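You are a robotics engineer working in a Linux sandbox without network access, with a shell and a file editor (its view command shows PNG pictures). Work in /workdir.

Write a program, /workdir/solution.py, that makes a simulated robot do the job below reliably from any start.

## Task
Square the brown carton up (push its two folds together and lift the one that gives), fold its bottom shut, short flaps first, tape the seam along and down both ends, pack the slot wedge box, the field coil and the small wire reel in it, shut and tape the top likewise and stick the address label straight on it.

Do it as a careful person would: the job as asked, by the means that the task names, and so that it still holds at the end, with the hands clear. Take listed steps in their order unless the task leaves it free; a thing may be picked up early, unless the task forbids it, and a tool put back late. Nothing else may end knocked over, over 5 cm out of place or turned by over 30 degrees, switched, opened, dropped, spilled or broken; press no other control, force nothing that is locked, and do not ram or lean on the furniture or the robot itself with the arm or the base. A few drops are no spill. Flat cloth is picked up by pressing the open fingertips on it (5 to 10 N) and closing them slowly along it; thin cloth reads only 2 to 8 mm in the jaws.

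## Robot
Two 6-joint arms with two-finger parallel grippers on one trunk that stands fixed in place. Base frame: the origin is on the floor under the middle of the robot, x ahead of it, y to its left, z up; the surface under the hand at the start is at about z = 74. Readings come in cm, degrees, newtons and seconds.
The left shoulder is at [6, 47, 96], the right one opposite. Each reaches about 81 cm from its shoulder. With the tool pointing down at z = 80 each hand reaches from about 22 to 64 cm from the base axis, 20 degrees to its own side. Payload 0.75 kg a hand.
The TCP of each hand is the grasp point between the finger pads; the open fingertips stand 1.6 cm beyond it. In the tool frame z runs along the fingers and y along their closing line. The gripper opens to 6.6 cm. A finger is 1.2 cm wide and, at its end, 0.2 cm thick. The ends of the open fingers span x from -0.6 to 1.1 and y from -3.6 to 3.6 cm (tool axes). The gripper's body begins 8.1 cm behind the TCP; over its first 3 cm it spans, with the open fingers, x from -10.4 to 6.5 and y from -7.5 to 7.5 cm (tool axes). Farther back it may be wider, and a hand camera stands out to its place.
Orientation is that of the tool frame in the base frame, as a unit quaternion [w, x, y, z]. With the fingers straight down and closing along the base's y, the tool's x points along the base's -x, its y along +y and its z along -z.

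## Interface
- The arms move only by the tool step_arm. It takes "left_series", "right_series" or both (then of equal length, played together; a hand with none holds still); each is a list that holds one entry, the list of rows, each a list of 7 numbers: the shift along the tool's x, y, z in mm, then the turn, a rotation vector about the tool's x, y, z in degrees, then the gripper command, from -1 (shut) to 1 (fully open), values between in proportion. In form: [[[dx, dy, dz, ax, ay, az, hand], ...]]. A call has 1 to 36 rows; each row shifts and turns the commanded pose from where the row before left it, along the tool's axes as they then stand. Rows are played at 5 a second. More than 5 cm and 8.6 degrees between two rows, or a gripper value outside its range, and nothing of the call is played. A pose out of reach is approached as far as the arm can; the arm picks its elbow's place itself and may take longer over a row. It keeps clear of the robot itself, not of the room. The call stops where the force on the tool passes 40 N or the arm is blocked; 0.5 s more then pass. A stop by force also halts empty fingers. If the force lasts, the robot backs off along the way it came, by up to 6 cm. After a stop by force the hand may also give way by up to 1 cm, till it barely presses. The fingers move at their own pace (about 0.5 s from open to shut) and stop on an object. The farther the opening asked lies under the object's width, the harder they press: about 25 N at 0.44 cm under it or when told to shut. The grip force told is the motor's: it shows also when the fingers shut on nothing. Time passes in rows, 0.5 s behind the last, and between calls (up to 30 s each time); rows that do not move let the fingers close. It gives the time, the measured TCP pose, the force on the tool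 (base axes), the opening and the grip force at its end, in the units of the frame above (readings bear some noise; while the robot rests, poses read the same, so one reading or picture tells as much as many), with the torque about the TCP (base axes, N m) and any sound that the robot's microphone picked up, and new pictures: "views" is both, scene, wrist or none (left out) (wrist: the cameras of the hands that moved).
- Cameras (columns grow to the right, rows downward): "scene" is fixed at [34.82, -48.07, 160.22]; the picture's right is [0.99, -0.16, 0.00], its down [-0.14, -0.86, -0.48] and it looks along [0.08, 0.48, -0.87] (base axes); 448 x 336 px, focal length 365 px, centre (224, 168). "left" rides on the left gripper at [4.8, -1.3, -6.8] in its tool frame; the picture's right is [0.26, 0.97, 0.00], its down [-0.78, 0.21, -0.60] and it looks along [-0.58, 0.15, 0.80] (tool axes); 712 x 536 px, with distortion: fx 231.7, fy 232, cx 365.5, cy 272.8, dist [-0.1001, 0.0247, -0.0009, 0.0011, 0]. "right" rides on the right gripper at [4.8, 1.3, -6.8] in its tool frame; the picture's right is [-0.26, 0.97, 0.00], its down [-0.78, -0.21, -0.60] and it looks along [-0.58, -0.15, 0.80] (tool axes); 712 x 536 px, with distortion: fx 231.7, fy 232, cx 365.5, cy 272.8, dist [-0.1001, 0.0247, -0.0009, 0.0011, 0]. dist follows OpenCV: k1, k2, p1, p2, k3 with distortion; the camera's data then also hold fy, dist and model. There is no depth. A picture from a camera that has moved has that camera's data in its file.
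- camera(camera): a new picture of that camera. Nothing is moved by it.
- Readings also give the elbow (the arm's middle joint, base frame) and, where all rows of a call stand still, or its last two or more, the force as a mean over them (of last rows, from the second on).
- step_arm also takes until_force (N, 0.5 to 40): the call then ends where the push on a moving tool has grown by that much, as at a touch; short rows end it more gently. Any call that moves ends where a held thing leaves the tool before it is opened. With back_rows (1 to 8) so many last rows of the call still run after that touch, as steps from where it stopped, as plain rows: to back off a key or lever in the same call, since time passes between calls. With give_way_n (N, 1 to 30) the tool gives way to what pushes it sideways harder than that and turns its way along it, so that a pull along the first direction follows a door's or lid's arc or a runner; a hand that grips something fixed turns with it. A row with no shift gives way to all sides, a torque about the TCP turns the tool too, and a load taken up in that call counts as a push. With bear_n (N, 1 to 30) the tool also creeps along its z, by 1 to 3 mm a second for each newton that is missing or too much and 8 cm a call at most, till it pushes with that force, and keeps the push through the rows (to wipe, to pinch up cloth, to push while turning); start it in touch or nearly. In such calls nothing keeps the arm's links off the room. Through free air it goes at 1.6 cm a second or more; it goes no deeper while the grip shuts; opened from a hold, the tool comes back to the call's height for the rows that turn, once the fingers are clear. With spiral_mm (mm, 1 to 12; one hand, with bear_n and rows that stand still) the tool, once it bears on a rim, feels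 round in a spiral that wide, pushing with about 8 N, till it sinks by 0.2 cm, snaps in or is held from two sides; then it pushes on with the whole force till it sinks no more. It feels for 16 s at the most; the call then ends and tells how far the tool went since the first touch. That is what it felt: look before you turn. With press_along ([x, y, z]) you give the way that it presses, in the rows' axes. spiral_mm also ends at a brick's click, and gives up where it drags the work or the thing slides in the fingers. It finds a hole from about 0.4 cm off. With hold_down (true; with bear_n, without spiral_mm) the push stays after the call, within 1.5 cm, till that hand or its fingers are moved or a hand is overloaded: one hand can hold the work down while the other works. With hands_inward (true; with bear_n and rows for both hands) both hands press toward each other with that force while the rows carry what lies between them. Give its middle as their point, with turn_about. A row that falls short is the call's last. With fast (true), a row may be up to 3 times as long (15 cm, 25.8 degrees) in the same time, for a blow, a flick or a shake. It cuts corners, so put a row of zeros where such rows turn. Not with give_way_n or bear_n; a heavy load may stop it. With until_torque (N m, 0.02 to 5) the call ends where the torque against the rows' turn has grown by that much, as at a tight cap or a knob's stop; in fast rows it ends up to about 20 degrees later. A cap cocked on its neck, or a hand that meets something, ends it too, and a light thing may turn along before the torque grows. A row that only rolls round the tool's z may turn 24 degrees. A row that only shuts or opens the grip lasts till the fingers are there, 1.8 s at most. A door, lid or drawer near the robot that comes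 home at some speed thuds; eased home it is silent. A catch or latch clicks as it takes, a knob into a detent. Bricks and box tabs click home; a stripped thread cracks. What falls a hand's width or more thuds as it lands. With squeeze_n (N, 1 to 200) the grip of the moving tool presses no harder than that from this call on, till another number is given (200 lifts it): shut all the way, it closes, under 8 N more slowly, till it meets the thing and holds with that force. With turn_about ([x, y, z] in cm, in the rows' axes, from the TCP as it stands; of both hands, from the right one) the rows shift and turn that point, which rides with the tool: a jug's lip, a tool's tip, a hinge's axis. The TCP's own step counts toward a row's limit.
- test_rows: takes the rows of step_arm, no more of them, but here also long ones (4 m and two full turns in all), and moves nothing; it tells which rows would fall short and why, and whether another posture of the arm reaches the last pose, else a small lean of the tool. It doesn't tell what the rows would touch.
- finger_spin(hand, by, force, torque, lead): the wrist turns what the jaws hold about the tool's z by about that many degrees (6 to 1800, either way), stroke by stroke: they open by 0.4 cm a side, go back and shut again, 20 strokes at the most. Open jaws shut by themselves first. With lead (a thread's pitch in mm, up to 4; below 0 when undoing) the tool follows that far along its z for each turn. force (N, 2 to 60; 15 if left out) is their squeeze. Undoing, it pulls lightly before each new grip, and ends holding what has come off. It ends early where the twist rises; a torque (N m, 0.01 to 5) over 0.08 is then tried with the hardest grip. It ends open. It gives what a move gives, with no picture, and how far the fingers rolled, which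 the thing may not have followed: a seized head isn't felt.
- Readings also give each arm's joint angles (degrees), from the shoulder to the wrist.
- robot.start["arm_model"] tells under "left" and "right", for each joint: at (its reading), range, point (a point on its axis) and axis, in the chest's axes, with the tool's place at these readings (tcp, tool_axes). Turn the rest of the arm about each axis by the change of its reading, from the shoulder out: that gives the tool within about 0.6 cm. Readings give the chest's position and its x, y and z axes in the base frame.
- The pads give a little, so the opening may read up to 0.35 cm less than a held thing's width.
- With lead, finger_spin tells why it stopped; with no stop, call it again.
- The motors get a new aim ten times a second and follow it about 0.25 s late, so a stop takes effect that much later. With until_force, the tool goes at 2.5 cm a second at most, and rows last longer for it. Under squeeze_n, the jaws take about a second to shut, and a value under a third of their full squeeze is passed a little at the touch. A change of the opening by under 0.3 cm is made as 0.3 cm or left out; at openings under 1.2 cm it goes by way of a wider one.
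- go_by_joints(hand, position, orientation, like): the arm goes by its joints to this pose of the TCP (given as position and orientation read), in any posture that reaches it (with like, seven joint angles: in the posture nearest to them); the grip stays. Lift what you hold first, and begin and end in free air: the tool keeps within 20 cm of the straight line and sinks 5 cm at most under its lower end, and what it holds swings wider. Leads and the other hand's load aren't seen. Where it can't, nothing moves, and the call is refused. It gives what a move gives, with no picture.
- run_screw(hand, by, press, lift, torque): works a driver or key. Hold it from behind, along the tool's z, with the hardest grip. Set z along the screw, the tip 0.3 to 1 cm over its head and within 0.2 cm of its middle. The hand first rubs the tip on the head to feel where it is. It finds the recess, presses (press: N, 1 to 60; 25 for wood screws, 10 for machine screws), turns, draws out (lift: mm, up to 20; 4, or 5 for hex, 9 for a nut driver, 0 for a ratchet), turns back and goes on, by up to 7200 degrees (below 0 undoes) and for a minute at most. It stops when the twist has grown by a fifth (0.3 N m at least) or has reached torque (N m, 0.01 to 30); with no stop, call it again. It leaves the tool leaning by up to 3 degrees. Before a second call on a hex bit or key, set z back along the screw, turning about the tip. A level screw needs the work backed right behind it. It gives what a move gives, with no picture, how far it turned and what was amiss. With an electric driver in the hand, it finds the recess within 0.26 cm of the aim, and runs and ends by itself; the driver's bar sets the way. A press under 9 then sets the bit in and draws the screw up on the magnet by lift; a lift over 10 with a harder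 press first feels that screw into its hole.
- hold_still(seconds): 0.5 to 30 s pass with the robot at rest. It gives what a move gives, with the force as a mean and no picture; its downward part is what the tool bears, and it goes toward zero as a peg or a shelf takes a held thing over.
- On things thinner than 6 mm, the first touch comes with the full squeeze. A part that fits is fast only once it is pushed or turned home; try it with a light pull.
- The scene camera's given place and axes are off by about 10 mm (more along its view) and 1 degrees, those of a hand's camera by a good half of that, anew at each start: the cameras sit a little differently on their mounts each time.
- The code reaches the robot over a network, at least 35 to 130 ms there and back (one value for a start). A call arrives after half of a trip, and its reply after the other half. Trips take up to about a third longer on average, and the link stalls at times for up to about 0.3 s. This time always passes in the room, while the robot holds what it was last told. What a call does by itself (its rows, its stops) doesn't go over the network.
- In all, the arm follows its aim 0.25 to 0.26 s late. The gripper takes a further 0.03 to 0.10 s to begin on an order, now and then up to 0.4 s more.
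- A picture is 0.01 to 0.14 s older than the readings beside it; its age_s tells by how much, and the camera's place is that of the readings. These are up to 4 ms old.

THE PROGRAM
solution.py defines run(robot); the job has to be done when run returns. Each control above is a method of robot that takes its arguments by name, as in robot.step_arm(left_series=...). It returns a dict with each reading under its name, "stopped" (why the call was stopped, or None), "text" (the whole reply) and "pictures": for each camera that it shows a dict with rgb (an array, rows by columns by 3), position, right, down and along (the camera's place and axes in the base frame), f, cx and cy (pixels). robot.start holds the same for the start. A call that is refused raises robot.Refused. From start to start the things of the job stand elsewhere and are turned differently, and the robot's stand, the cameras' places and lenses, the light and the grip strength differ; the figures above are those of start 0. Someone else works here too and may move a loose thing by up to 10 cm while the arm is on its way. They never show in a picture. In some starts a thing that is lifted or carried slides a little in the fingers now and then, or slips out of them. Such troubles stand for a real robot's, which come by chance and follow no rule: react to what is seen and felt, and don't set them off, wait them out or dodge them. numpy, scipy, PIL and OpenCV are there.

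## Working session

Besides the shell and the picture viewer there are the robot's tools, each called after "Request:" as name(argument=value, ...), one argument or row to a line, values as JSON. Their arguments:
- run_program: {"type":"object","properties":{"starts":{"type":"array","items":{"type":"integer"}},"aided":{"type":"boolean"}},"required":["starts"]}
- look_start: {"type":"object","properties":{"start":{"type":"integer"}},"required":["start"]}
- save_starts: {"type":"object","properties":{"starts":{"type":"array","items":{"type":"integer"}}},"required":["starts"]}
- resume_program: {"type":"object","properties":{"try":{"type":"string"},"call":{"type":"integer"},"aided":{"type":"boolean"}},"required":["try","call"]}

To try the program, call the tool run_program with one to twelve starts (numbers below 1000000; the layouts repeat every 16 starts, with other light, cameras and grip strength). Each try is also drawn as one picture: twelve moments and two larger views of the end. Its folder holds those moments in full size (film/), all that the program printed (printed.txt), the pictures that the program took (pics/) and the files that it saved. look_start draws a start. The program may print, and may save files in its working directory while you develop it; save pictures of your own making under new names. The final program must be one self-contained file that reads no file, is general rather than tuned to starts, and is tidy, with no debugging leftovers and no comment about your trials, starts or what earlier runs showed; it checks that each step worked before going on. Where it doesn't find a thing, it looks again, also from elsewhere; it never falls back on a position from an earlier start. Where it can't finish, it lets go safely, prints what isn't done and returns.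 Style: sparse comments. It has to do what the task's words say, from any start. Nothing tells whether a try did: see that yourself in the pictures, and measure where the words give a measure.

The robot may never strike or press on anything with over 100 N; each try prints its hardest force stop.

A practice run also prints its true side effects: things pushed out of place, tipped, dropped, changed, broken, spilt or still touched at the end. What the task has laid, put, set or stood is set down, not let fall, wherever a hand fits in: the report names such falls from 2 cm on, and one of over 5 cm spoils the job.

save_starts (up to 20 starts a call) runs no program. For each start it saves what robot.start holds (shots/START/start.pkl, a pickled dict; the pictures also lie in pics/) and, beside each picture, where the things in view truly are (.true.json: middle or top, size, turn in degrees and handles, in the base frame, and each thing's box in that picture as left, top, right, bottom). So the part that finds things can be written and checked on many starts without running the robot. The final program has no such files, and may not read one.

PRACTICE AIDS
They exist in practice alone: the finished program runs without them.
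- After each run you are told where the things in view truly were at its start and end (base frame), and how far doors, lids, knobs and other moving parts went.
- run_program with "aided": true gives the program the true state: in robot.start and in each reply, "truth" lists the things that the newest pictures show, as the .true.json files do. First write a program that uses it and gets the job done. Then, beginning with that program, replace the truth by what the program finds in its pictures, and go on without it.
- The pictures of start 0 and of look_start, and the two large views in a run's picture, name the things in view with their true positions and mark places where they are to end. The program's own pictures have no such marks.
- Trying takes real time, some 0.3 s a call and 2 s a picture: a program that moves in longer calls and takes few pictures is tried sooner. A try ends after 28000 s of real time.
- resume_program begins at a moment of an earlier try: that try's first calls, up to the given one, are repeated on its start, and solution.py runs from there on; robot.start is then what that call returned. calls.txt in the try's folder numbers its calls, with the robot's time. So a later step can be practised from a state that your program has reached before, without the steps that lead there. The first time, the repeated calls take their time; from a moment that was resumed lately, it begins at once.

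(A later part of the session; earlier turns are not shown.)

Request:
resume_program(
  try="096_start213",
  call=351,
  aided=true,
)

```text
start 213: the program ran to its end; ended at 586 s after 41 calls; force stops 0; side effects: none; picture: runs/101_start213/film.png
truly, at the start (base frame, cm): brown carton middle [41.8, 6.2, 74.2], turned -79.0 degrees; slot wedge box middle [42.3, 30.9, 76.1], turned -99.0 degrees; brown carton inside top [37.5, 5.4, 81.8], turned -79.0 degrees; field coil middle [52.0, 34.2, 76.2], turned -99.0 degrees; small wire reel middle [50.4, 24.5, 76.5], turned -99.0 degrees; address label middle [36.5, -31.8, 81.5], turned -102.0 degrees; brown carton left wall middle [41.3, 9.2, 74.8], turned to 2.0 degrees (shut 90.0, open 0.0); brown carton left bottom flap middle [32.9, 7.5, 74.8], turned to 0.0 degrees (shut 90.0, open 0.0); packing board middle [47.0, 30.1, 74.3], turned -99.0 degrees; brown carton left top flap middle [49.6, 10.8, 74.8], turned to 0.0 degrees (shut 90.0, open 0.0); brown carton front bottom flap middle [33.1, 4.5, 74.2], turned to 0.0 degrees (shut 90.0, open 0.0); brown carton front top flap middle [50.6, 7.9, 74.2], turned to 0.0 degrees (shut 90.0, open 0.0); brown carton back bottom flap middle [36.0, -10.2, 75.1], turned to 0.0 degrees (shut 90.0, open 0.0); brown carton back wall middle [44.7, -8.5, 75.1], turned to 178.0 degrees (shut 90.0, open 0.0); brown carton back top flap middle [53.4, -6.8, 75.1], turned to 0.0 degrees (shut 90.0, open 0.0); label feeder middle [39.7, -32.5, 77.7], turned -102.0 degrees
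truly, at the end (base frame, cm): brown carton middle [39.3, 0.8, 79.2], turned -33.0 degrees; address label middle [36.5, -31.8, 81.5], turned -102.0 degrees; blue tape gun middle [54.2, -49.9, 76.9], turned 177.0 degrees; label feeder middle [39.7, -32.5, 77.7], turned -102.0 degrees; packing board middle [47.0, 30.1, 74.3], turned -99.0 degrees; brown carton left top flap middle [29.6, -1.9, 83.9], turned to 90.5 degrees (shut 90.0, open 0.0); brown carton front top flap middle [37.2, -2.4, 84.3], turned to 90.3 degrees (shut 90.0, open 0.0); brown carton left wall middle [26.4, 0.1, 79.2], turned to 87.8 degrees (shut 90.0, open 0.0); brown carton back top flap middle [33.4, -9.2, 84.3], turned to 90.2 degrees (shut 90.0, open 0.0); brown carton right top flap middle [41.0, -9.7, 83.9], turned to 90.3 degrees (shut 90.0, open 0.0)
truly, parts that move: brown carton left wall turns from 90 (shut) to 0 (open) degrees: 2 at the start, 2 to 87.8 on the way, 87.8 at the end; brown carton left bottom flap turns from 90 (shut) to 0 (open) degrees: 0 at the start, 0 to 0 on the way, 0 at the end; brown carton left top flap turns from 90 (shut) to 0 (open) degrees: 0 at the start, 0 to 90.5 on the way, 90.5 at the end; brown carton front bottom flap turns from 90 (shut) to 0 (open) degrees: 0 at the start, 0 to 0 on the way, 0 at the end; brown carton front top flap turns from 90 (shut) to 0 (open) degrees: 0 at the start, 0 to 90.3 on the way, 90.3 at the end; brown carton back bottom flap turns from 90 (shut) to 0 (open) degrees: 0 at the start, 0 to 0 on the way, 0 at the end; brown carton back wall turns from 90 (shut) to 0 (open) degrees: 178 at the start, 92.2 to 178 on the way, 92.2 at the end; brown carton back top flap turns from 90 (shut) to 0 (open) degrees: 0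 at the start, 0 to 90.2 on the way, 90.2 at the end
```

```bash
cd /workdir; sed -n '/>> test/,$p' runs/101_start213/log.txt | cut -c1-135 | head -60
```

```text
>> test2
#17 mv t=548.4 | R[37.3 -15.9 103.5] F[-8 -4 -3] w6.5
#18 mv t=551.4 | R[47.5 -45.3 99.6] F[-2 -0 3] w6.5
   FIT lying_gun [19, 20] [61.2 -51.9 115.6 0.0] grade 0.32 [[122, 386], [130, 397]] surprise 14 TRUE blue tape [59.4 -51.5] 135
   FIT lying_gun [19, 20] [59.4 -51.6 136.4 1.0] grade 0.67 [[188, 332], [285, 377]] surprise 2 TRUE blue tape [59.4 -51.5] 135
   SEEK the tape gun #20 [59.4 -51.6 136.4 1.0] TRUE [59.4, -51.5, 78.9] 135.0 tilt 90
#21 mv t=557.3 | R[52.3 -49.6 100.7] F[-17 4 -5] w6.5
#22 mv t=560.3 | R[57.5 -49.4 93.5] F[-21 3 -3] w6.5
   FIT lying_gun [23, 24] [59.2 -51.5 135.4 1.0] grade 0.61 [[190, 334], [268, 414]] surprise 3 TRUE blue tape [59.4 -51.5] 135
#25 mv t=561.8 | R[57.6 -49.6 86.5] F[2 -0 4] w6.5
#26 mv t=563.3 | R[57.3 -49.8 82.5] F[2 -0 4] w6.5
#27 mv t=564.7 | R[57.3 -49.8 82.5] F[6 -0 6] w5.4
#28 mv t=566.6 | R[55.4 -49.5 89.8] F[15 -2 -8] w5.4
#29 mv t=568.6 | R[51.9 -49.7 102.0] F[4 -0 -10] w5.4
#30 mv t=571.6 | R[51.0 -50.6 99.5] F[18 6 -7] w5.4
#31 mv t=572.9 | R[51.1 -51.0 91.0] F[1 1 0] w5.4
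#32 mv t=573.8 | R[51.0 -50.9 90.4] F[-11 -3 -2] w5.4
#33 mv t=576.1 | R[51.2 -50.9 81.5] F[-11 -3 1] w5.4
#34 mv t=577.5 | R[51.4 -50.9 81.6] F[-11 -4 3] w6.6
#35 mv t=579.5 | R[51.0 -43.8 81.4] F[-12 -6 4] w6.6
#36 mv t=581.0 | R[51.0 -43.7 92.1] F[1 1 -7] w6.6
#37 mv t=581.8 | R[51.1 -43.7 92.2] F[4 3 -6] w6.6
#38 mv t=582.9 | R[50.8 -43.7 100.4] F[2 0 -6] w6.6
#39 mv t=585.9 | R[40.0 -51.5 100.1] F[9 -0 2] w6.6
   FIT lying_gun [40, 41] [46.8 -50.4 -10.3 0.0] grade 0.77 [[256, 292], [282, 408]] surprise 5 TRUE blue tape [54.2 -49.9] 177
   FIT lying_gun [40, 41] [52.9 -48.0 181.6 1.0] grade 0.53 [[264, 420], [200, 454]] surprise 9 TRUE blue tape [54.2 -49.9] 177
   SEEK the tape gun #41 [46.8 -50.4 -10.3 0.0] TRUE [54.2, -49.9, 76.9] 177.0 tilt 0
FAILED test the right hand cannot reach [ 41. -51.  95.] 
```

```bash
cd /workdir && wc -l core.py vis.py job.py && cat job.py
```

```text
  414 core.py
  435 vis.py
  931 job.py
 1780 total
from vis import *

EYE = {h: Pose((4.8, -1.3 * side(h), -6.8)) for h in HANDS}
WORK = vec(35.5, -5.5, 147)
ROLLER = vec(14.15, -5.05, 0)
# name, model, height and width for each way it can rest, the grip's place along it,
# and the fingertips' place in the carton, clear of the short flaps' swing
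GOODS = (("the slot wedge box", wedge_box, ((3.0, 4.1), (4.2, 2.9)), -0.8, (2.5, 3.2, 2.0)),
         ("the field coil", coil, ((3.2, 4.2), (4.2, 3.2), (5.2, 3.2)), 0.5, (-2.8, 3.0, 2.3)),
         ("the small wire reel", reel, ((3.8, 4.9), (5.2, 3.7)), 0.0, (-1.4, -3.3, 3.3)))
BOX_DOUBT = (3, 3, 10, 5, 15, 15, 15, 15)
LABEL_PLACE = Pose((-1, 3.2, 0), rot(Z, 180))


def tip_at(point, R):
    return Pose(point - R @ TIP, R)


def pointing(z, camera):
    """Tool axes with the fingers along z and the camera on that side."""
    return tool(z, np.cross(unit(z), camera))


def leaning(R, toward, degrees):
    return rot(np.cross(Z, toward), degrees) @ R


def downward(closing, lean_x=0, lean_y=0):
    return rot(X, -lean_y) @ rot(Y, lean_x) @ tool(-Z, closing)


def seeing(hand, eye, target, up=Z):
    """The tool pose that puts the camera at eye, with the target in the clear part of its picture."""
    R = pointing(np.subtract(target, eye), up) @ rot(Y, 8)
    return Pose(eye - R @ EYE[hand].p, R)


def each(make):
    return {h: make(h) for h in HANDS}


def series(steps):
    return each(lambda h: [step[h] for step in steps])


def raised(poses, cm):
    return {h: pose + cm * Z for h, pose in poses.items()}


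def offset(v):
    return Pose(v[:3], from_rotvec(v[3:6]))


def attempts(trouble, count=3):
    yield from range(count)
    raise Failed(trouble)


def on_handle(along, lean):
    return Pose((along, -1.67, 0), pointing(rot(Y, -lean) @ -Z, X))


def stretch(hand, pose):
    return np.linalg.norm(pose.back(HAND_LEN).p - shoulder(hand))


def lifted(hand, pose, cm):
    """The pose raised, and drawn in where the arm would else be stretched straight."""
    return pose + cm * Z - max(stretch(hand, pose + cm * Z) - 57, 0) * X


GRIP = on_handle(-6, 36)
ON_ROLL = Pose((3.55, -2.6, -0.1), pointing(Y, X))


class Job(Eyes):
    def __init__(self, robot):
        super().__init__(robot)
        self.lower, self.places = 0, dict.fromkeys(HANDS)

    def need(self, found, what):
        if found is None:
            raise Failed(what + " was not found")
        return found

    def rise(self, height, *hands):
        low = {h: self.aim(h).pushing(0 * Z) for h in hands or HANDS if self.aim(h).p[2] < height - 0.5}
        if low:
            self.go(speed=16, **{h: pose + (height - pose.p[2]) * Z for h, pose in low.items()})

    def park(self, *hands):
        for _ in attempts("the hands are not clear"):
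            if self.travel(**{h: Pose((32, 30 * side(h), 103), rot(Z, -25 * side(h)) @ DOWN) for h in hands}):
                return
            self.go(**{h: self.at(h).back(3) + 2 * side(h) * Y for h in hands})

    def land(self, **poses):
        """Go on down from these poses until each hand stands on something; gives the hands' heights."""
        hands = list(poses)
        self.move(speed=3, **poses)
        for _ in range(7):
            before = {h: self.at(h).p[2] for h in poses}
            poses = {h: pose - 0.3 * Z for h, pose in poses.items()}
            self.move(speed=3, **poses)
            poses = {h: pose for h, pose in poses.items() if before[h] - self.at(h).p[2] > 0.12}
            if not poses:
                break
        return {h: self.touching(h).p[2] for h in hands}

    def overlook(self, target, hands, turn=0):
        """Bring the hands' cameras to where they look down on the target from their own sides."""
        self.rise(min(target[2] + 20, 101), *hands)
        ways = {h: rot(Z, side(h) * turn) @ unit((shoulder(h) - target) * (1, 1, 0)) for h in hands}
        self.travel(**{h: seeing(h, target + 18 * way + 23 * Z, target, way) for h, way in ways.items()})

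    def look(self, what, hands, height, model, guesses, doubt, radius=10, turns=range(-18, 19, 6), cell=1.0, lead=0):
        """Find a thing from where the hands are, else from elsewhere."""
        for turn in (0, -35, None):
            self.seen = self.shots("scene", *hands)
            found = self.find(self.seen, model, guesses, doubt, radius, turns, cell, lead)
            if found is not None or turn is None:
                return self.need(found, what)
            self.overlook(vec(*np.atleast_2d(guesses)[0, :2], height), hands, turn)
            radius, turns = 14, range(-90, 90, 8)

    def seek(self, what, hand, model, rests, cell):
        """Find a thing around where it left the hand, on whichever side it has come to rest."""
        x, y, _ = self.parted[hand]
        for turn in (0, 30, -20):
            self.overlook(vec(x, y, TABLE + 6), [hand], turn)
            shots = self.shots("scene", hand)
            fits = [self.match(shots, model, list(product((x - 11, x, x + 11), (y - 11, y, y + 11), [90], [rest])),
                               (3, 3, 10, 0), 6, range(-180, 180, 12), cell) for rest in range(rests)]
            best = max(fits, key=lambda fit: fit.plain + fit.grade + 0.1 * (fit is fits[0]))
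            if best.plain:
                return best.values
        raise Failed(what + " fell and was not found")

    def approach(self, hover, look, grip):
        """Go to the poses that hover gives and look from there, until the thing is where it was thought to be."""
        for _ in attempts("a thing did not stay in its place", 4):
            before = hover()
            self.travel(grip=grip, **before)
            look()
            now = hover()
            if np.all(np.array([now[h].gap(before[h]) for h in now]) < (3, 14)):
                break
        if any(self.at(h).gap(self.reachable(h, now[h]))[0] > 4 for h in now):
            self.travel(**now)

    def moved(self, hand, model, values):
        """Whether a last look from close by shows the thing elsewhere."""
        fit = self.match(self.shots("scene", hand), model, values, (3, 3, 10, 0)[:len(values)], 11, range(-18, 19, 6), 0.6)
        return fit.grade > 0.6 and fit.count > 15 and np.linalg.norm((fit.values - values)[:2]) > 1.2

    def put_back(self, hand, away=0):
        """Set the held thing down where it belongs; one that droops in the fingers turns level as it lands."""
        pose = self.places[hand]
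        self.travel(speed=14, **{hand: pose + 18 * Z})
        if self.width(hand) > 1.2:
            self.go(tol=0.3, **{hand: pose + 9 * Z})
        if self.width(hand) > 1.2:
            self.move(speed=5, **{hand: pose})
        self.release(hand, 2.7)
        if np.any(away):
            self.go(speed=5, **{hand: self.aim(hand) + away})
        self.rise(pose.p[2] + 11, hand)

    def release(self, hand, gap):
        if self.width(hand) > 1.2:
            self.parted[hand] = self.at(hand).p
        self.move(rest=2, **{hand: grip_for(max(self.width(hand), 2.2) + gap)})
        self.places[hand] = self.load[hand] = None

    def let_go(self):
        for hand in HANDS:
            if self.places[hand] is not None:
                self.rise(103)
                self.put_back(hand)
        self.move(rest=2, **each(lambda h: grip_for(self.width(h) + 2)))
        self.rise(103)

    # ------------------------------------------------------------ the first look

    def survey(self):
        def locate(what, hands, shots, model, guess, turns=range(-42, 43, 6), cell=0.7):
            how = model, guess, (3, 3, 10, 0)[:len(guess)], 13, turns, cell
            found = self.find(shots, *how)
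            return self.look(what, hands, TABLE + 3, *how) if found is None else found

        for camera in ("scene",) + HANDS:
            shot = self.shot(camera, self.robot.start["pictures"][camera])
            if camera in HANDS:
                self.learn_mount(camera, shot)
        self.flat, seen = vec(43, 0, 90), []
        for eye, target, up in ((vec(30, 30, 110), vec(42, 12, 74), -X), (vec(38, 14, 108), vec(45, 14, 74), vec(-1, 0.6, 0))):
            mirror = lambda h, p: p * (1, side(h), 1)
            self.travel(**each(lambda h: seeing(h, mirror(h, eye), mirror(h, target), mirror(h, up))))
            seen += self.shots("scene", *HANDS)
            for hand, shot in zip(HANDS, seen[-2:]):
                self.learn_mount(hand, shot)
            self.flat = locate("the carton", HANDS, seen[-3:], flat_carton, self.flat, cell=1.0)
        left, right = (["left"], seen[1::3]), (["right"], seen[2::3])
        self.board = locate("the board", *left, board, (46, 32, 0))
        self.feeder = locate("the label feeder", *right, feeder, (35, -32, 0))
        self.gun = self.gun_home = locate("the tape gun", *right, lying_gun, (56, -39, 90, 0))
        self.goods = {name: locate(name, *left, lambda v: model(v, TABLE + 0.6), np.r_[self.board - (0, 0, 90), 0], (-10, 0, 10))
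                      for name, model, *_ in GOODS}

    # ------------------------------------------------------------ squaring up

    def see_flat(self):
        self.flat = self.look("the carton", HANDS, TABLE + 3, flat_carton, self.flat, (3, 3, 10), 11, range(-24, 25, 4))

    def make_room(self):
        left = (placed(self.board) @ plate(-9.5, 9.5, -9, 9, 0))[:, 1].min() - 18
        right = (placed(self.feeder) @ plate(-2.6, 9.2, -6, 6, 0))[:, 1].max() + 18
        goal = vec(42.5, left - np.clip(0.4 * (left - right) - 1.2, 1.7, 4), 90)

        def press(v, height, force=0):
            return each(lambda h: tip_at(placed(v, TABLE) @ vec(12.5 * side(h), 2, 1.0 - 0.15 * side(h) + height),
                                         leaning(tool(-Z, placed(v).R[:, 0]), side(h) * Y, 5)).pushing(-force * Z))

        for attempt in range(4):
            self.approach(lambda: press(self.flat, 13), self.see_flat, -1)
            if attempt == 3 or np.all(np.abs(self.flat - goal) < (1.5, 0.45, 3)):
                break
            self.go(**press(self.flat, 2.5))
            self.move(speed=6, **series([press(self.flat, 0), press(self.flat, 0, 7)]))
            self.move(speed=6, spin=15, **series([press(self.flat + t * (goal - self.flat), 0, 7) for t in (0.33, 0.66, 1)]))
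            self.go(**series([press(goal, 0), press(goal, 4)]))
            self.flat = goal

    def finger(self, x, z, lean, push=(0, 0), offset=0.0):
        """A hand closing along the carton, its tip x along and z above the middle of the wall it lies on."""
        frame = placed(self.lying, TABLE)
        R = leaning(tool(-Z, frame.R[:, 0]), frame.R[:, 0], lean)
        return (tip_at(frame @ vec(x, 1.5, z), R) + offset * R[:, 1]).pushing(frame.R @ vec(push[0], 0, push[1]))

    def push_folds(self, raise_left, raise_right):
        """Push the folds together at the height of their hinges, lift the right one and take it far past square."""
        self.lying = vec(*(placed(self.flat) @ vec(7.5, 0, 0))[:2], self.flat[2], -88)
        u = placed(self.lying).R[:, 0]

        def lifter(angle, force=0):
            push = force * max(cos(angle), -0.1), -force * sin(angle)
            return self.finger(-10.5 - 15 * cos(angle), 15 * sin(angle) - 0.5, -9 - 0.18 * (angle - 2), push, 3.3)

        home = dict(left=self.finger(10.7, 0.1, 33), right=lifter(2))
        apart = lambda gap, left, right: dict(left=home["left"] + gap * u + left * Z, right=home["right"] - gap * u + right * Z)
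        self.go(**each(lambda h: [(apart(0.7, 10, 10)[h], -side(h)), apart(0.7, 1.5, 1.5)[h]]))
        table = self.land(**apart(0.7, 0.2, 0.3))
        heights = table["left"] - home["left"].p[2] + raise_left, table["right"] - home["right"].p[2] + raise_right
        self.move(speed=2, **apart(0.7, *heights))
        self.move(speed=3, **each(lambda h: apart(0, *heights)[h].pushing(-side(h) * 6 * u)), rest=1)
        stop, shift = self.touching("left"), self.touching("right").p - home["right"].p
        self.note("touched %.2f %.2f table %.2f %.2f" % (*[self.at(h).p[2] - table[h] for h in HANDS], *[table[h] - home[h].p[2] for h in HANDS]))

        def both(angle, force):
            return dict(left=stop.pushing(-force * cos(angle) * u), right=lifter(angle, force) + shift)

        self.move(speed=3, **series([both(2, 10), both(8, 10)]), rest=1)
        self.note("10N")
        self.move(speed=3, **series([both(8, 14), both(8, 17), both(8, 21), both(13, 21)]))
        self.note("lifted")
        self.move(speed=6, **series([both(25, 12), both(42, 9)]))
        self.note("42")
        if sum(side(h) * (self.at(h).p - self.aim(h).p) @ u for h in HANDS) > 1.5:
            self.move(speed=7, **series([both(33, 3), both(24, 0)]))
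            self.go(left=[stop.pushing(0 * Z) + 0.5 * u + Z, stop.back(6).pushing(0 * Z)],
                    right=[lifter(a) + shift - 2 * u + z * Z for a, z in ((14, 0), (4, 0.5), (4, 9))])
            return

        def guard(angle, height, lean):
            """The left hand climbs the rising wall, so that it can stay until the wall is upright."""
            return self.finger(11.15 - height * cos(angle) / sin(angle), 0.1 + height, lean) + (stop.p - home["left"].p)

        self.move(speed=7, **series([both(55, 9), both(66, 9)]))
        self.move(speed=6, left=[guard(75, 1.0, 35), guard(85, 2.4, 42), guard(95, 3.2, 47)],
                  right=[lifter(a, 10) + shift for a in (75, 85, 95)])
        self.note("95")
        self.go(left=[guard(95, 3.2, 47).back(7) + u, self.finger(23, 21, 25)])
        self.note("alone")
        self.move(speed=6, right=[lifter(a, f) + shift for a, f in ((104, 10), (114, 9), (125, 8), (137, 8))], rest=15)
        self.note("135")
        self.go(speed=7, right=[lifter(a) + shift + (135 - a) / 40 * Z for a in (126, 114, 102, 90)] + [lifter(85) + 9 * Z])

    def see_lying(self, skews=None, overlook=True):
        if overlook:
            self.rise(98)
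            self.travel(grip=0.4, **each(lambda h: seeing(h, vec(25, self.lying[1] + side(h) * 12 - 3, 104), vec(*self.lying[:2], 80), -X)))
        guesses = [np.r_[self.lying[:3], skew] for skew in skews or self.lying[3:]]
        self.lying = self.look("the carton", HANDS, TABLE + 8, lambda v: lying_carton(v, self.lower), guesses, (3, 3, 10, 12))

    def square_up(self):
        for raises in ((0.17, 0.83), (0.1, 0.7), (0.25, 0.95), (0.17, 0.8)):
            self.push_folds(*raises)
            self.see_lying((-88, -70, -50, -35, -20, -5, 10))
            if self.lying[3] > -30:
                return
            self.flat = vec(*(placed(self.lying) @ vec(-7.5, 0, 0))[:2], self.lying[2])
            self.make_room()
        raise Failed("the carton did not open")

    # ------------------------------------------------------------ moving the open carton

    @property
    def top(self):
        """The frame in the plane of the upper seam, x along it."""
        return placed(self.box, TABLE + 2 * HIGH + 0.15 + (0.15 if self.lower else FLAP + 0.05))
< truncated lines 316-631 >
...              self.release("right", 2.7)
                self.fetch_gun()
                self.take_gun()
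                self.travel(right=G(-18, 4, 0), speed=14)
            self.see_gun_in_hand()
            self.note("start", "left")
            self.go(right=[G(-15, 0, 0), G(-14, -5.5, 0)], tol=0.4)
            self.heard, wall = [], extra - 11.7
            self.move(speed=5, right=[G(wall, -4.6, 0), G(wall, -3.4, 0, 7)])
            self.note("wall", "left")
            self.move(speed=5, right=G(wall, 0, 0, 7))
            if self.heard[-1:] == ["rip"]:
                break
            self.go(right=G(-15, 1, 0))
        else:
            self.go(right=[G(-16, 8, 0), G(-5, 12, 10) - 12 * Y], left=[astride(0), astride(0).back(8)])
            return False
        self.move(speed=5, right=[G(wall + 0.2, 2, 0, 4), G(-10.5, 3, 0, 1.5), G(-9.3, 2.8, 0, 1)])
        self.heard = []
        self.move(speed=5, right=G(-8.7, 1.2, 0, 1, 7))
        for force in (3, 6, 9):
            if not self.heard:
                bear(G(-8.7, 1.2, 0, 1, 7), force, 2)
        self.note("landed", "left")
        bear(G(-4, 1.2, 5, 0, 7), 5)
        self.go(left=[astride(0), astride(0).back(5), astride(0).back(5) - 12 * self.top.R[:, 1]])
        self.travel(left=beside(4, across=-9))
        bear(G(6, 1.2, 42, 0, 7), 2)
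        self.go(left=beside(3))
        self.move(left=[beside(0.3, 3), beside(0, 14)], speed=6)
        bear(G(9, 1.2, 45, 0, 7), 2)
        self.move(speed=5, right=G(13.3, 1.2, 48, 0, 7))
        self.learn("right", gain=1)
        self.go(right=G(13.8, -0.8, 56))
        self.note("beyond")
        self.move(speed=5, right=[G(12.3, -0.9, 56), G(11.3, -1.6, 56, -8), G(11.3, -2.3, 56, -8)])
        self.note("down")
        whole, self.heard = "snap" not in self.heard, []
        self.move(speed=5, right=G(11.3, -3.3, 38, -8))
        for tilt in (26, 20, 14):
            self.move(speed=5, right=G(11.3, -3.6, tilt, -8))
            if "snap" in self.heard:
                break
        self.note("cut")
        self.move(speed=5, right=G(14.3, -3.3, 35))
        self.go(right=[G(14.3, 6, 35), G(-5, 10, 10) - 12 * Y])
        self.go(left=[beside(0), beside(5, across=-9)])
        return whole

    def put_gun_back(self):
        self.put_back("right")
        self.gun = self.find(self.shots("scene", "right"), lying_gun, self.gun_home, (3, 3, 10, 0), 11, range(-18, 19, 6), 0.7)
        if self.gun is None or not self.gun_is_home():
            self.fetch_gun()

    def taped(self):
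        """Whether the flaps are down and the seam, from end to end, is warmer in tone than the card beside it."""
        self.rise(95, "right")
        self.travel(right=seeing("right", self.top @ vec(-22, 7, 9), self.top @ vec(-10.5, 0, -1)))
        self.see_box((90, 50, 90, 50), (90, 50, 90, 90), (90, 90, 90, 50))
        places = [vec(e, 0, 0) for e in np.linspace(-9.5, 9.5, 11)] + [vec(e, 0, z) for e in (-LONG, LONG) for z in (-1.2, -3)]
        signs = [max(shot.tape_sign(self.top, place) for shot in self.seen) for place in places]
        self.note("signs %s" % np.round(signs, 2).tolist())
        self.rise(self.top.p[2] + 12)
        return min(self.box[5], self.box[7]) > 75 and min(signs) > 0.13

    def tape(self):
        for again in attempts("the tape did not hold along the seam", 4):
            self.slide_back()
            self.rise(self.top.p[2] + 10)
            self.take_gun()
            whole = self.lay_tape()
            self.travel(left=seeing("left", self.top @ vec(20, -16, 6), self.top @ vec(9, 0, -2)))
            self.put_gun_back()
            if self.taped() and (whole or again):
                return

    # ------------------------------------------------------------ packing

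    def pack(self):
        self.set_in_place()
        self.spread()
        self.travel(right=seeing("right", self.top.p + (10, -34, 22), self.top.p, -Y))
        for good in GOODS:
            self.pack_one(*good)
        for _ in range(3):
            self.look_inside()
            if not any(self.draw_in(*good) for good in GOODS):
                break

    def look_inside(self):
        self.travel(grip=1, left=seeing("left", self.top @ vec(6, -4, 20), self.top @ vec(0, 0, -8), self.top.R[:, 0]))
        self.see_box()

    def encloses(self, values):
        return np.all(np.abs(placed(self.box).inv() @ placed(values).p) < (LONG, WIDE, 1))

    def in_carton(self, name, model):
        """Where the last look shows the thing on the carton's floor, or None."""
        fit = self.match(self.seen[1:2], lambda v: model(v, TABLE + 0.6), np.r_[self.box[:3], self.goods[name][3]], (3, 3, 10, 0),
                         8, range(-90, 90, 10), 0.5)
        self.note("packed")
        if fit.grade > 0.38 and fit.count > 15 and self.encloses(fit.values):
            return fit.values

    def reaching_in(self, model, tip):
        R = downward(-Y, 25, 18) if model is reel else downward(-X, -7 * np.sign(tip[0]), -25)
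        return placed(self.box, TABLE) @ tip_at(vec(*tip), R)

    def draw_in(self, name, model, sizes, *_):
        """A thing that lies in a short flap's way is drawn toward the middle with the fingertips on its top."""
        values = self.in_carton(name, model)
        if values is None:
            return False
        rim = placed(self.box, TABLE).inv() @ np.concatenate([face for faces, *_ in model(values, TABLE + 0.6) for face in faces])
        middle = np.clip((rim.min(0) + rim.max(0)) / 2, (-3.1, -4, 0), (3.1, 4, 9))
        inward, excess = -np.sign(middle[0]) * X, np.abs(rim[:, 0]).max() - 8.2 + 0.9 * sizes[int(values[3])][0]
        self.note("edge %s %.1f excess %.1f" % (name, np.abs(rim[:, 0]).max(), excess))
        if excess < 0:
            return False

        def touch(way, above, force=0):
            return self.reaching_in(model, middle + way * inward + above * Z).pushing(-force * Z)

        self.travel(grip=grip_for(1.5), left=touch(0, 17))
        self.go(left=touch(0, 13), tol=0.3)
        self.move(left=[touch(0, 1.5), touch(0, 0.2, 2), touch(0, 0, 6)], speed=8)
        self.move(left=[touch(excess + 0.8, 0, 6), touch(excess + 0.8, 1.5)], speed=3)
        self.note("packed")
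        self.rise(TABLE + 23, "left")
        return True

    def pack_one(self, name, model, sizes, along, place):
        def size():
            return sizes[int(self.goods[name][3])]

        def higher():
            return (size()[0] - sizes[0][0]) / 2

        def grip():
            v = self.goods[name]
            way = Y if model is reel and not v[3] else rot(Z, 135 + wrap(v[2] - 135, 180))[:, 0]
            return tip_at(vec(v[0], v[1], TABLE - 1.2 + sizes[0][0] + higher()) + along * way, leaning(pointing(-Z, way), way, 25))

        def see():
            v = self.goods[name]
            guesses = [np.r_[v[:3], rest] for rest in range(2)] if model is wedge_box and attempt > 0 else v
            self.goods[name] = self.look(name, ["left"], TABLE + 3, on_board, guesses, (3, 3, 10, 0), 11, cell=0.5)

        def inside():
            return self.reaching_in(model, place + higher() * vec(-0.8 * np.sign(place[0]), 0, 1))

        def holding():
            return self.width("left") >= 2

        def carry():
            """Gives whether the thing was still in the fingers when they reached the carton's floor."""
            self.places["left"] = grip()
            self.go(left=lifted("left", grip(), 20))
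            for shift in (0, 0.8, -0.8):
                if not holding():
                    return False
                self.rise(TABLE + 20, "left")
                self.approach(lambda: dict(left=inside() + 19 * Z), lambda: self.see_box(hands=["right"]), None)
                if not holding():
                    return False
                goal = inside() + shift * self.top.R[:, 1]
                self.go(left=goal + 15 * Z, tol=0.3)
                self.move(left=goal, speed=8)
                self.note("release")
                if self.at("left").p[2] < goal.p[2] + 1.5:
                    return holding()
                self.go(left=goal + 19 * Z)
            raise Failed(name + " did not go into the carton")

        def take(strict):
            self.go(left=grip() + 4 * Z, tol=0.3)
            if strict and self.moved("left", on_board, self.goods[name]):
                return False
            self.go(left=grip(), speed=6)
            if strict and self.at("left").gap(grip())[0] > 1:
                return False
            self.move(left=-1, rest=3)
            return abs(self.width("left") - size()[1]) < (0.45 if strict else 1.3)

        on_board = lambda v: model(v, TABLE + 0.6)
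        for attempt in attempts(name + " could not be packed", 7):
            if self.at("left").p[2] > TABLE + 18:
                self.travel(left=lifted("left", grip(), 20))
            self.approach(lambda: dict(left=grip() + 10 * Z), see, 1)
            if not take(attempt < 3):
                self.move(left=1, rest=2)
                self.rise(TABLE + 13, "left")
                continue
            arrived = carry()
            self.release("left", 0.9)
            self.rise(TABLE + 23, "left")
            if arrived:
                return
            if np.linalg.norm((self.parted["left"] - self.top.p)[:2]) < 15:
                self.look_inside()
                if self.in_carton(name, model) is not None:
                    return
            self.move(left=1)
            self.goods[name] = self.seek(name, "left", on_board, len(sizes), 0.6)
            if self.encloses(self.goods[name]):
                return

    # ------------------------------------------------------------ the label

    def label_grip(self, pitch):
        """The fingers on the label's free end, which is bent up to their slope at the feeder's lip."""
        slope = rot(Y, pitch)
        return tip_at(-2.5 * X - 0.5 * slope[:, 0], slope @ rot(Z, self.askew) @ pointing(X, -Y))

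    def see_label_in_hand(self):
        """The label as it usually hangs in the fingers, else in any way."""
        hanging = self.at("right") @ self.label_grip(-9).inv()
        shots, starts = self.shots("scene", "left"), np.outer((-0.6, 0.3, 1.2), np.eye(6)[0])
        for doubt, least in (((1, 1.5, 0.4, 3, 2, 4), 0.75), ((1, 1.5, 1, 8, 10, 15), 0.6)):
            fit = self.best_fit(shots, lambda v: label_at(hanging @ offset(v)), starts, doubt, np.zeros(6), 2.5)
            if fit.grade > least:
                return hanging @ offset(fit.values)

    def peel_label(self):
        """Take the label by its free end and hold it over the carton; gives where it then is."""
        def grip():
            return placed(self.feeder, LABEL_HEIGHT) @ self.label_grip(51)

        def see():
            """The label is taken askew where the wrist would else be stretched straight."""
            self.feeder = self.look("the label", ["right"], LABEL_HEIGHT, feeder, self.feeder, (3, 3, 10), 11, cell=0.7)
            for self.askew in range(0, -30, -2):
                q = np.array([joints_for("right", pose) for pose in (grip().back(2) + 5 * Z, grip().back(2), grip().back(-1))])
                if q[:, 4].min() > 15 and -148 < q[:, 3].min() < 0:
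                    break

        for _ in attempts("the label could not be taken", 4):
            self.overlook(vec(*self.feeder[:2], LABEL_HEIGHT - 6), ["right"], 70)
            see()
            self.approach(lambda: dict(right=grip().back(2) + 5 * Z), see, grip_for(5.4))
            self.go(right=grip().back(2), tol=0.3)
            self.go(right=grip().back(-1), speed=4)
            self.note("pinch", "right")
            closing = ((0.95, 4.2), (0.6, 3.7), (0.35, 3.1), (0.15, 2.5), (0, 1.9), (0, 1.3), (0, 0))
            self.move(right=[(grip().back(-ahead), grip_for(width)) for ahead, width in closing], rest=3)
            self.note("shut", "right")
            way = placed(self.feeder).R[:, 0]
            self.go(right=[grip() - 0.5 * way + 2.5 * Z, grip() + 6 * Z, grip() + 5 * way + 14 * Z], speed=6)
            self.note("peeled", "scene", "right")
            laid = self.top @ LABEL_PLACE
            self.overlook(laid.p, ["left"], -50)
            self.travel(right=laid @ self.label_grip(25) + 8 * Z)
            seen = self.see_label_in_hand()
            if seen is not None:
                return seen

    def label(self):
        """The left hand presses the label on and holds the carton; the right one opens and rears to peel its finger off the glue."""
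        def dab(along, across, height, force=0):
            R = downward(X, 0 if across else 13, -36)
            return (self.top @ tip_at(LABEL_PLACE.p + (along, across, height), R)).pushing(-force * Z)

        def press(before, spot, force):
            self.go(left=[dab(*before, 2.5), dab(*spot, 2.5)], tol=0.4)
            self.move(left=[dab(*spot, 0.3, 3), dab(*spot, 0, force)], speed=5)

        def reared(back, pitch, width=3.0):
            pose = hand.turned(laid.R[:, 1], pitch, hand @ TIP) + back * self.top.R[:, 0] + 0.8 * Z
            return pose + pose.R[:, 1] * np.sign(pose.R[2, 1]) * (width - 1.4) / 2, grip_for(width)

        seen, laid = self.peel_label(), self.top @ LABEL_PLACE
        end = seen @ vec(-3.2, 0, 0)
        hand = self.at("right").turned(Z, wrap(heading(laid.R[:, 0]) - heading(seen.R[:, 0])), end) + (laid @ vec(-3.2, 0, 0) - end)
        far, beside, middle, near = (-3, 0), (-4.5, -8.3), (0, 0), (3.2, 0)
        self.go(right=hand + 7 * Z, tol=0.3)
        self.note("aligned", "scene", "left")
        self.move(right=hand + 0.8 * Z, speed=4)
        self.travel(left=dab(*far, 9), grip=grip_for(2.5))
        press(far, far, 10)
        self.note("pressed", "scene", "left")
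        press(far, beside, 14)
        self.move(right=reared(0, 0, 1.4), rest=1)
        for attempt in attempts("the label did not come off the finger"):
            pitch = 45 + 8 * attempt
            way = [reared(0.3, 12, 2), reared(0.5, pitch - 20), reared(0.8, pitch - 5), reared(2, pitch), reared(3.5, pitch)]
            whole = self.move(right=way, speed=3, spin=20)
            self.note("reared", "scene", "right")
            if whole and (self.aim("right") @ TIP - self.at("right") @ TIP) @ self.top.R[:, 0] < 0.9:
                break
        clear = reared(4.5, 45)[0] + 5 * Z
        self.go(right=[clear, clear + 10 * self.top.R[:, 1] + 3 * Z])
        self.park("right")
        press(beside, middle, 9)
        press(middle, near, 9)
        self.go(left=dab(*near, 10))
        self.overlook(laid.p, ["left"], -50)
        stuck = self.look("the label on the carton", ["left"], laid.p[2], lambda v: label_at(placed(v, laid.p[2])),
                          (*laid.p[:2], heading(laid.R[:, 0])), (3, 3, 10), 4, cell=0.5)
        self.note("done", "scene", "left")
        self.park("left")
        if abs(wrap(stuck[2] - self.box[2], 180)) > 8:
            raise Failed("the label is not straight")

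    def note(self, text, *cams):
        pass
```

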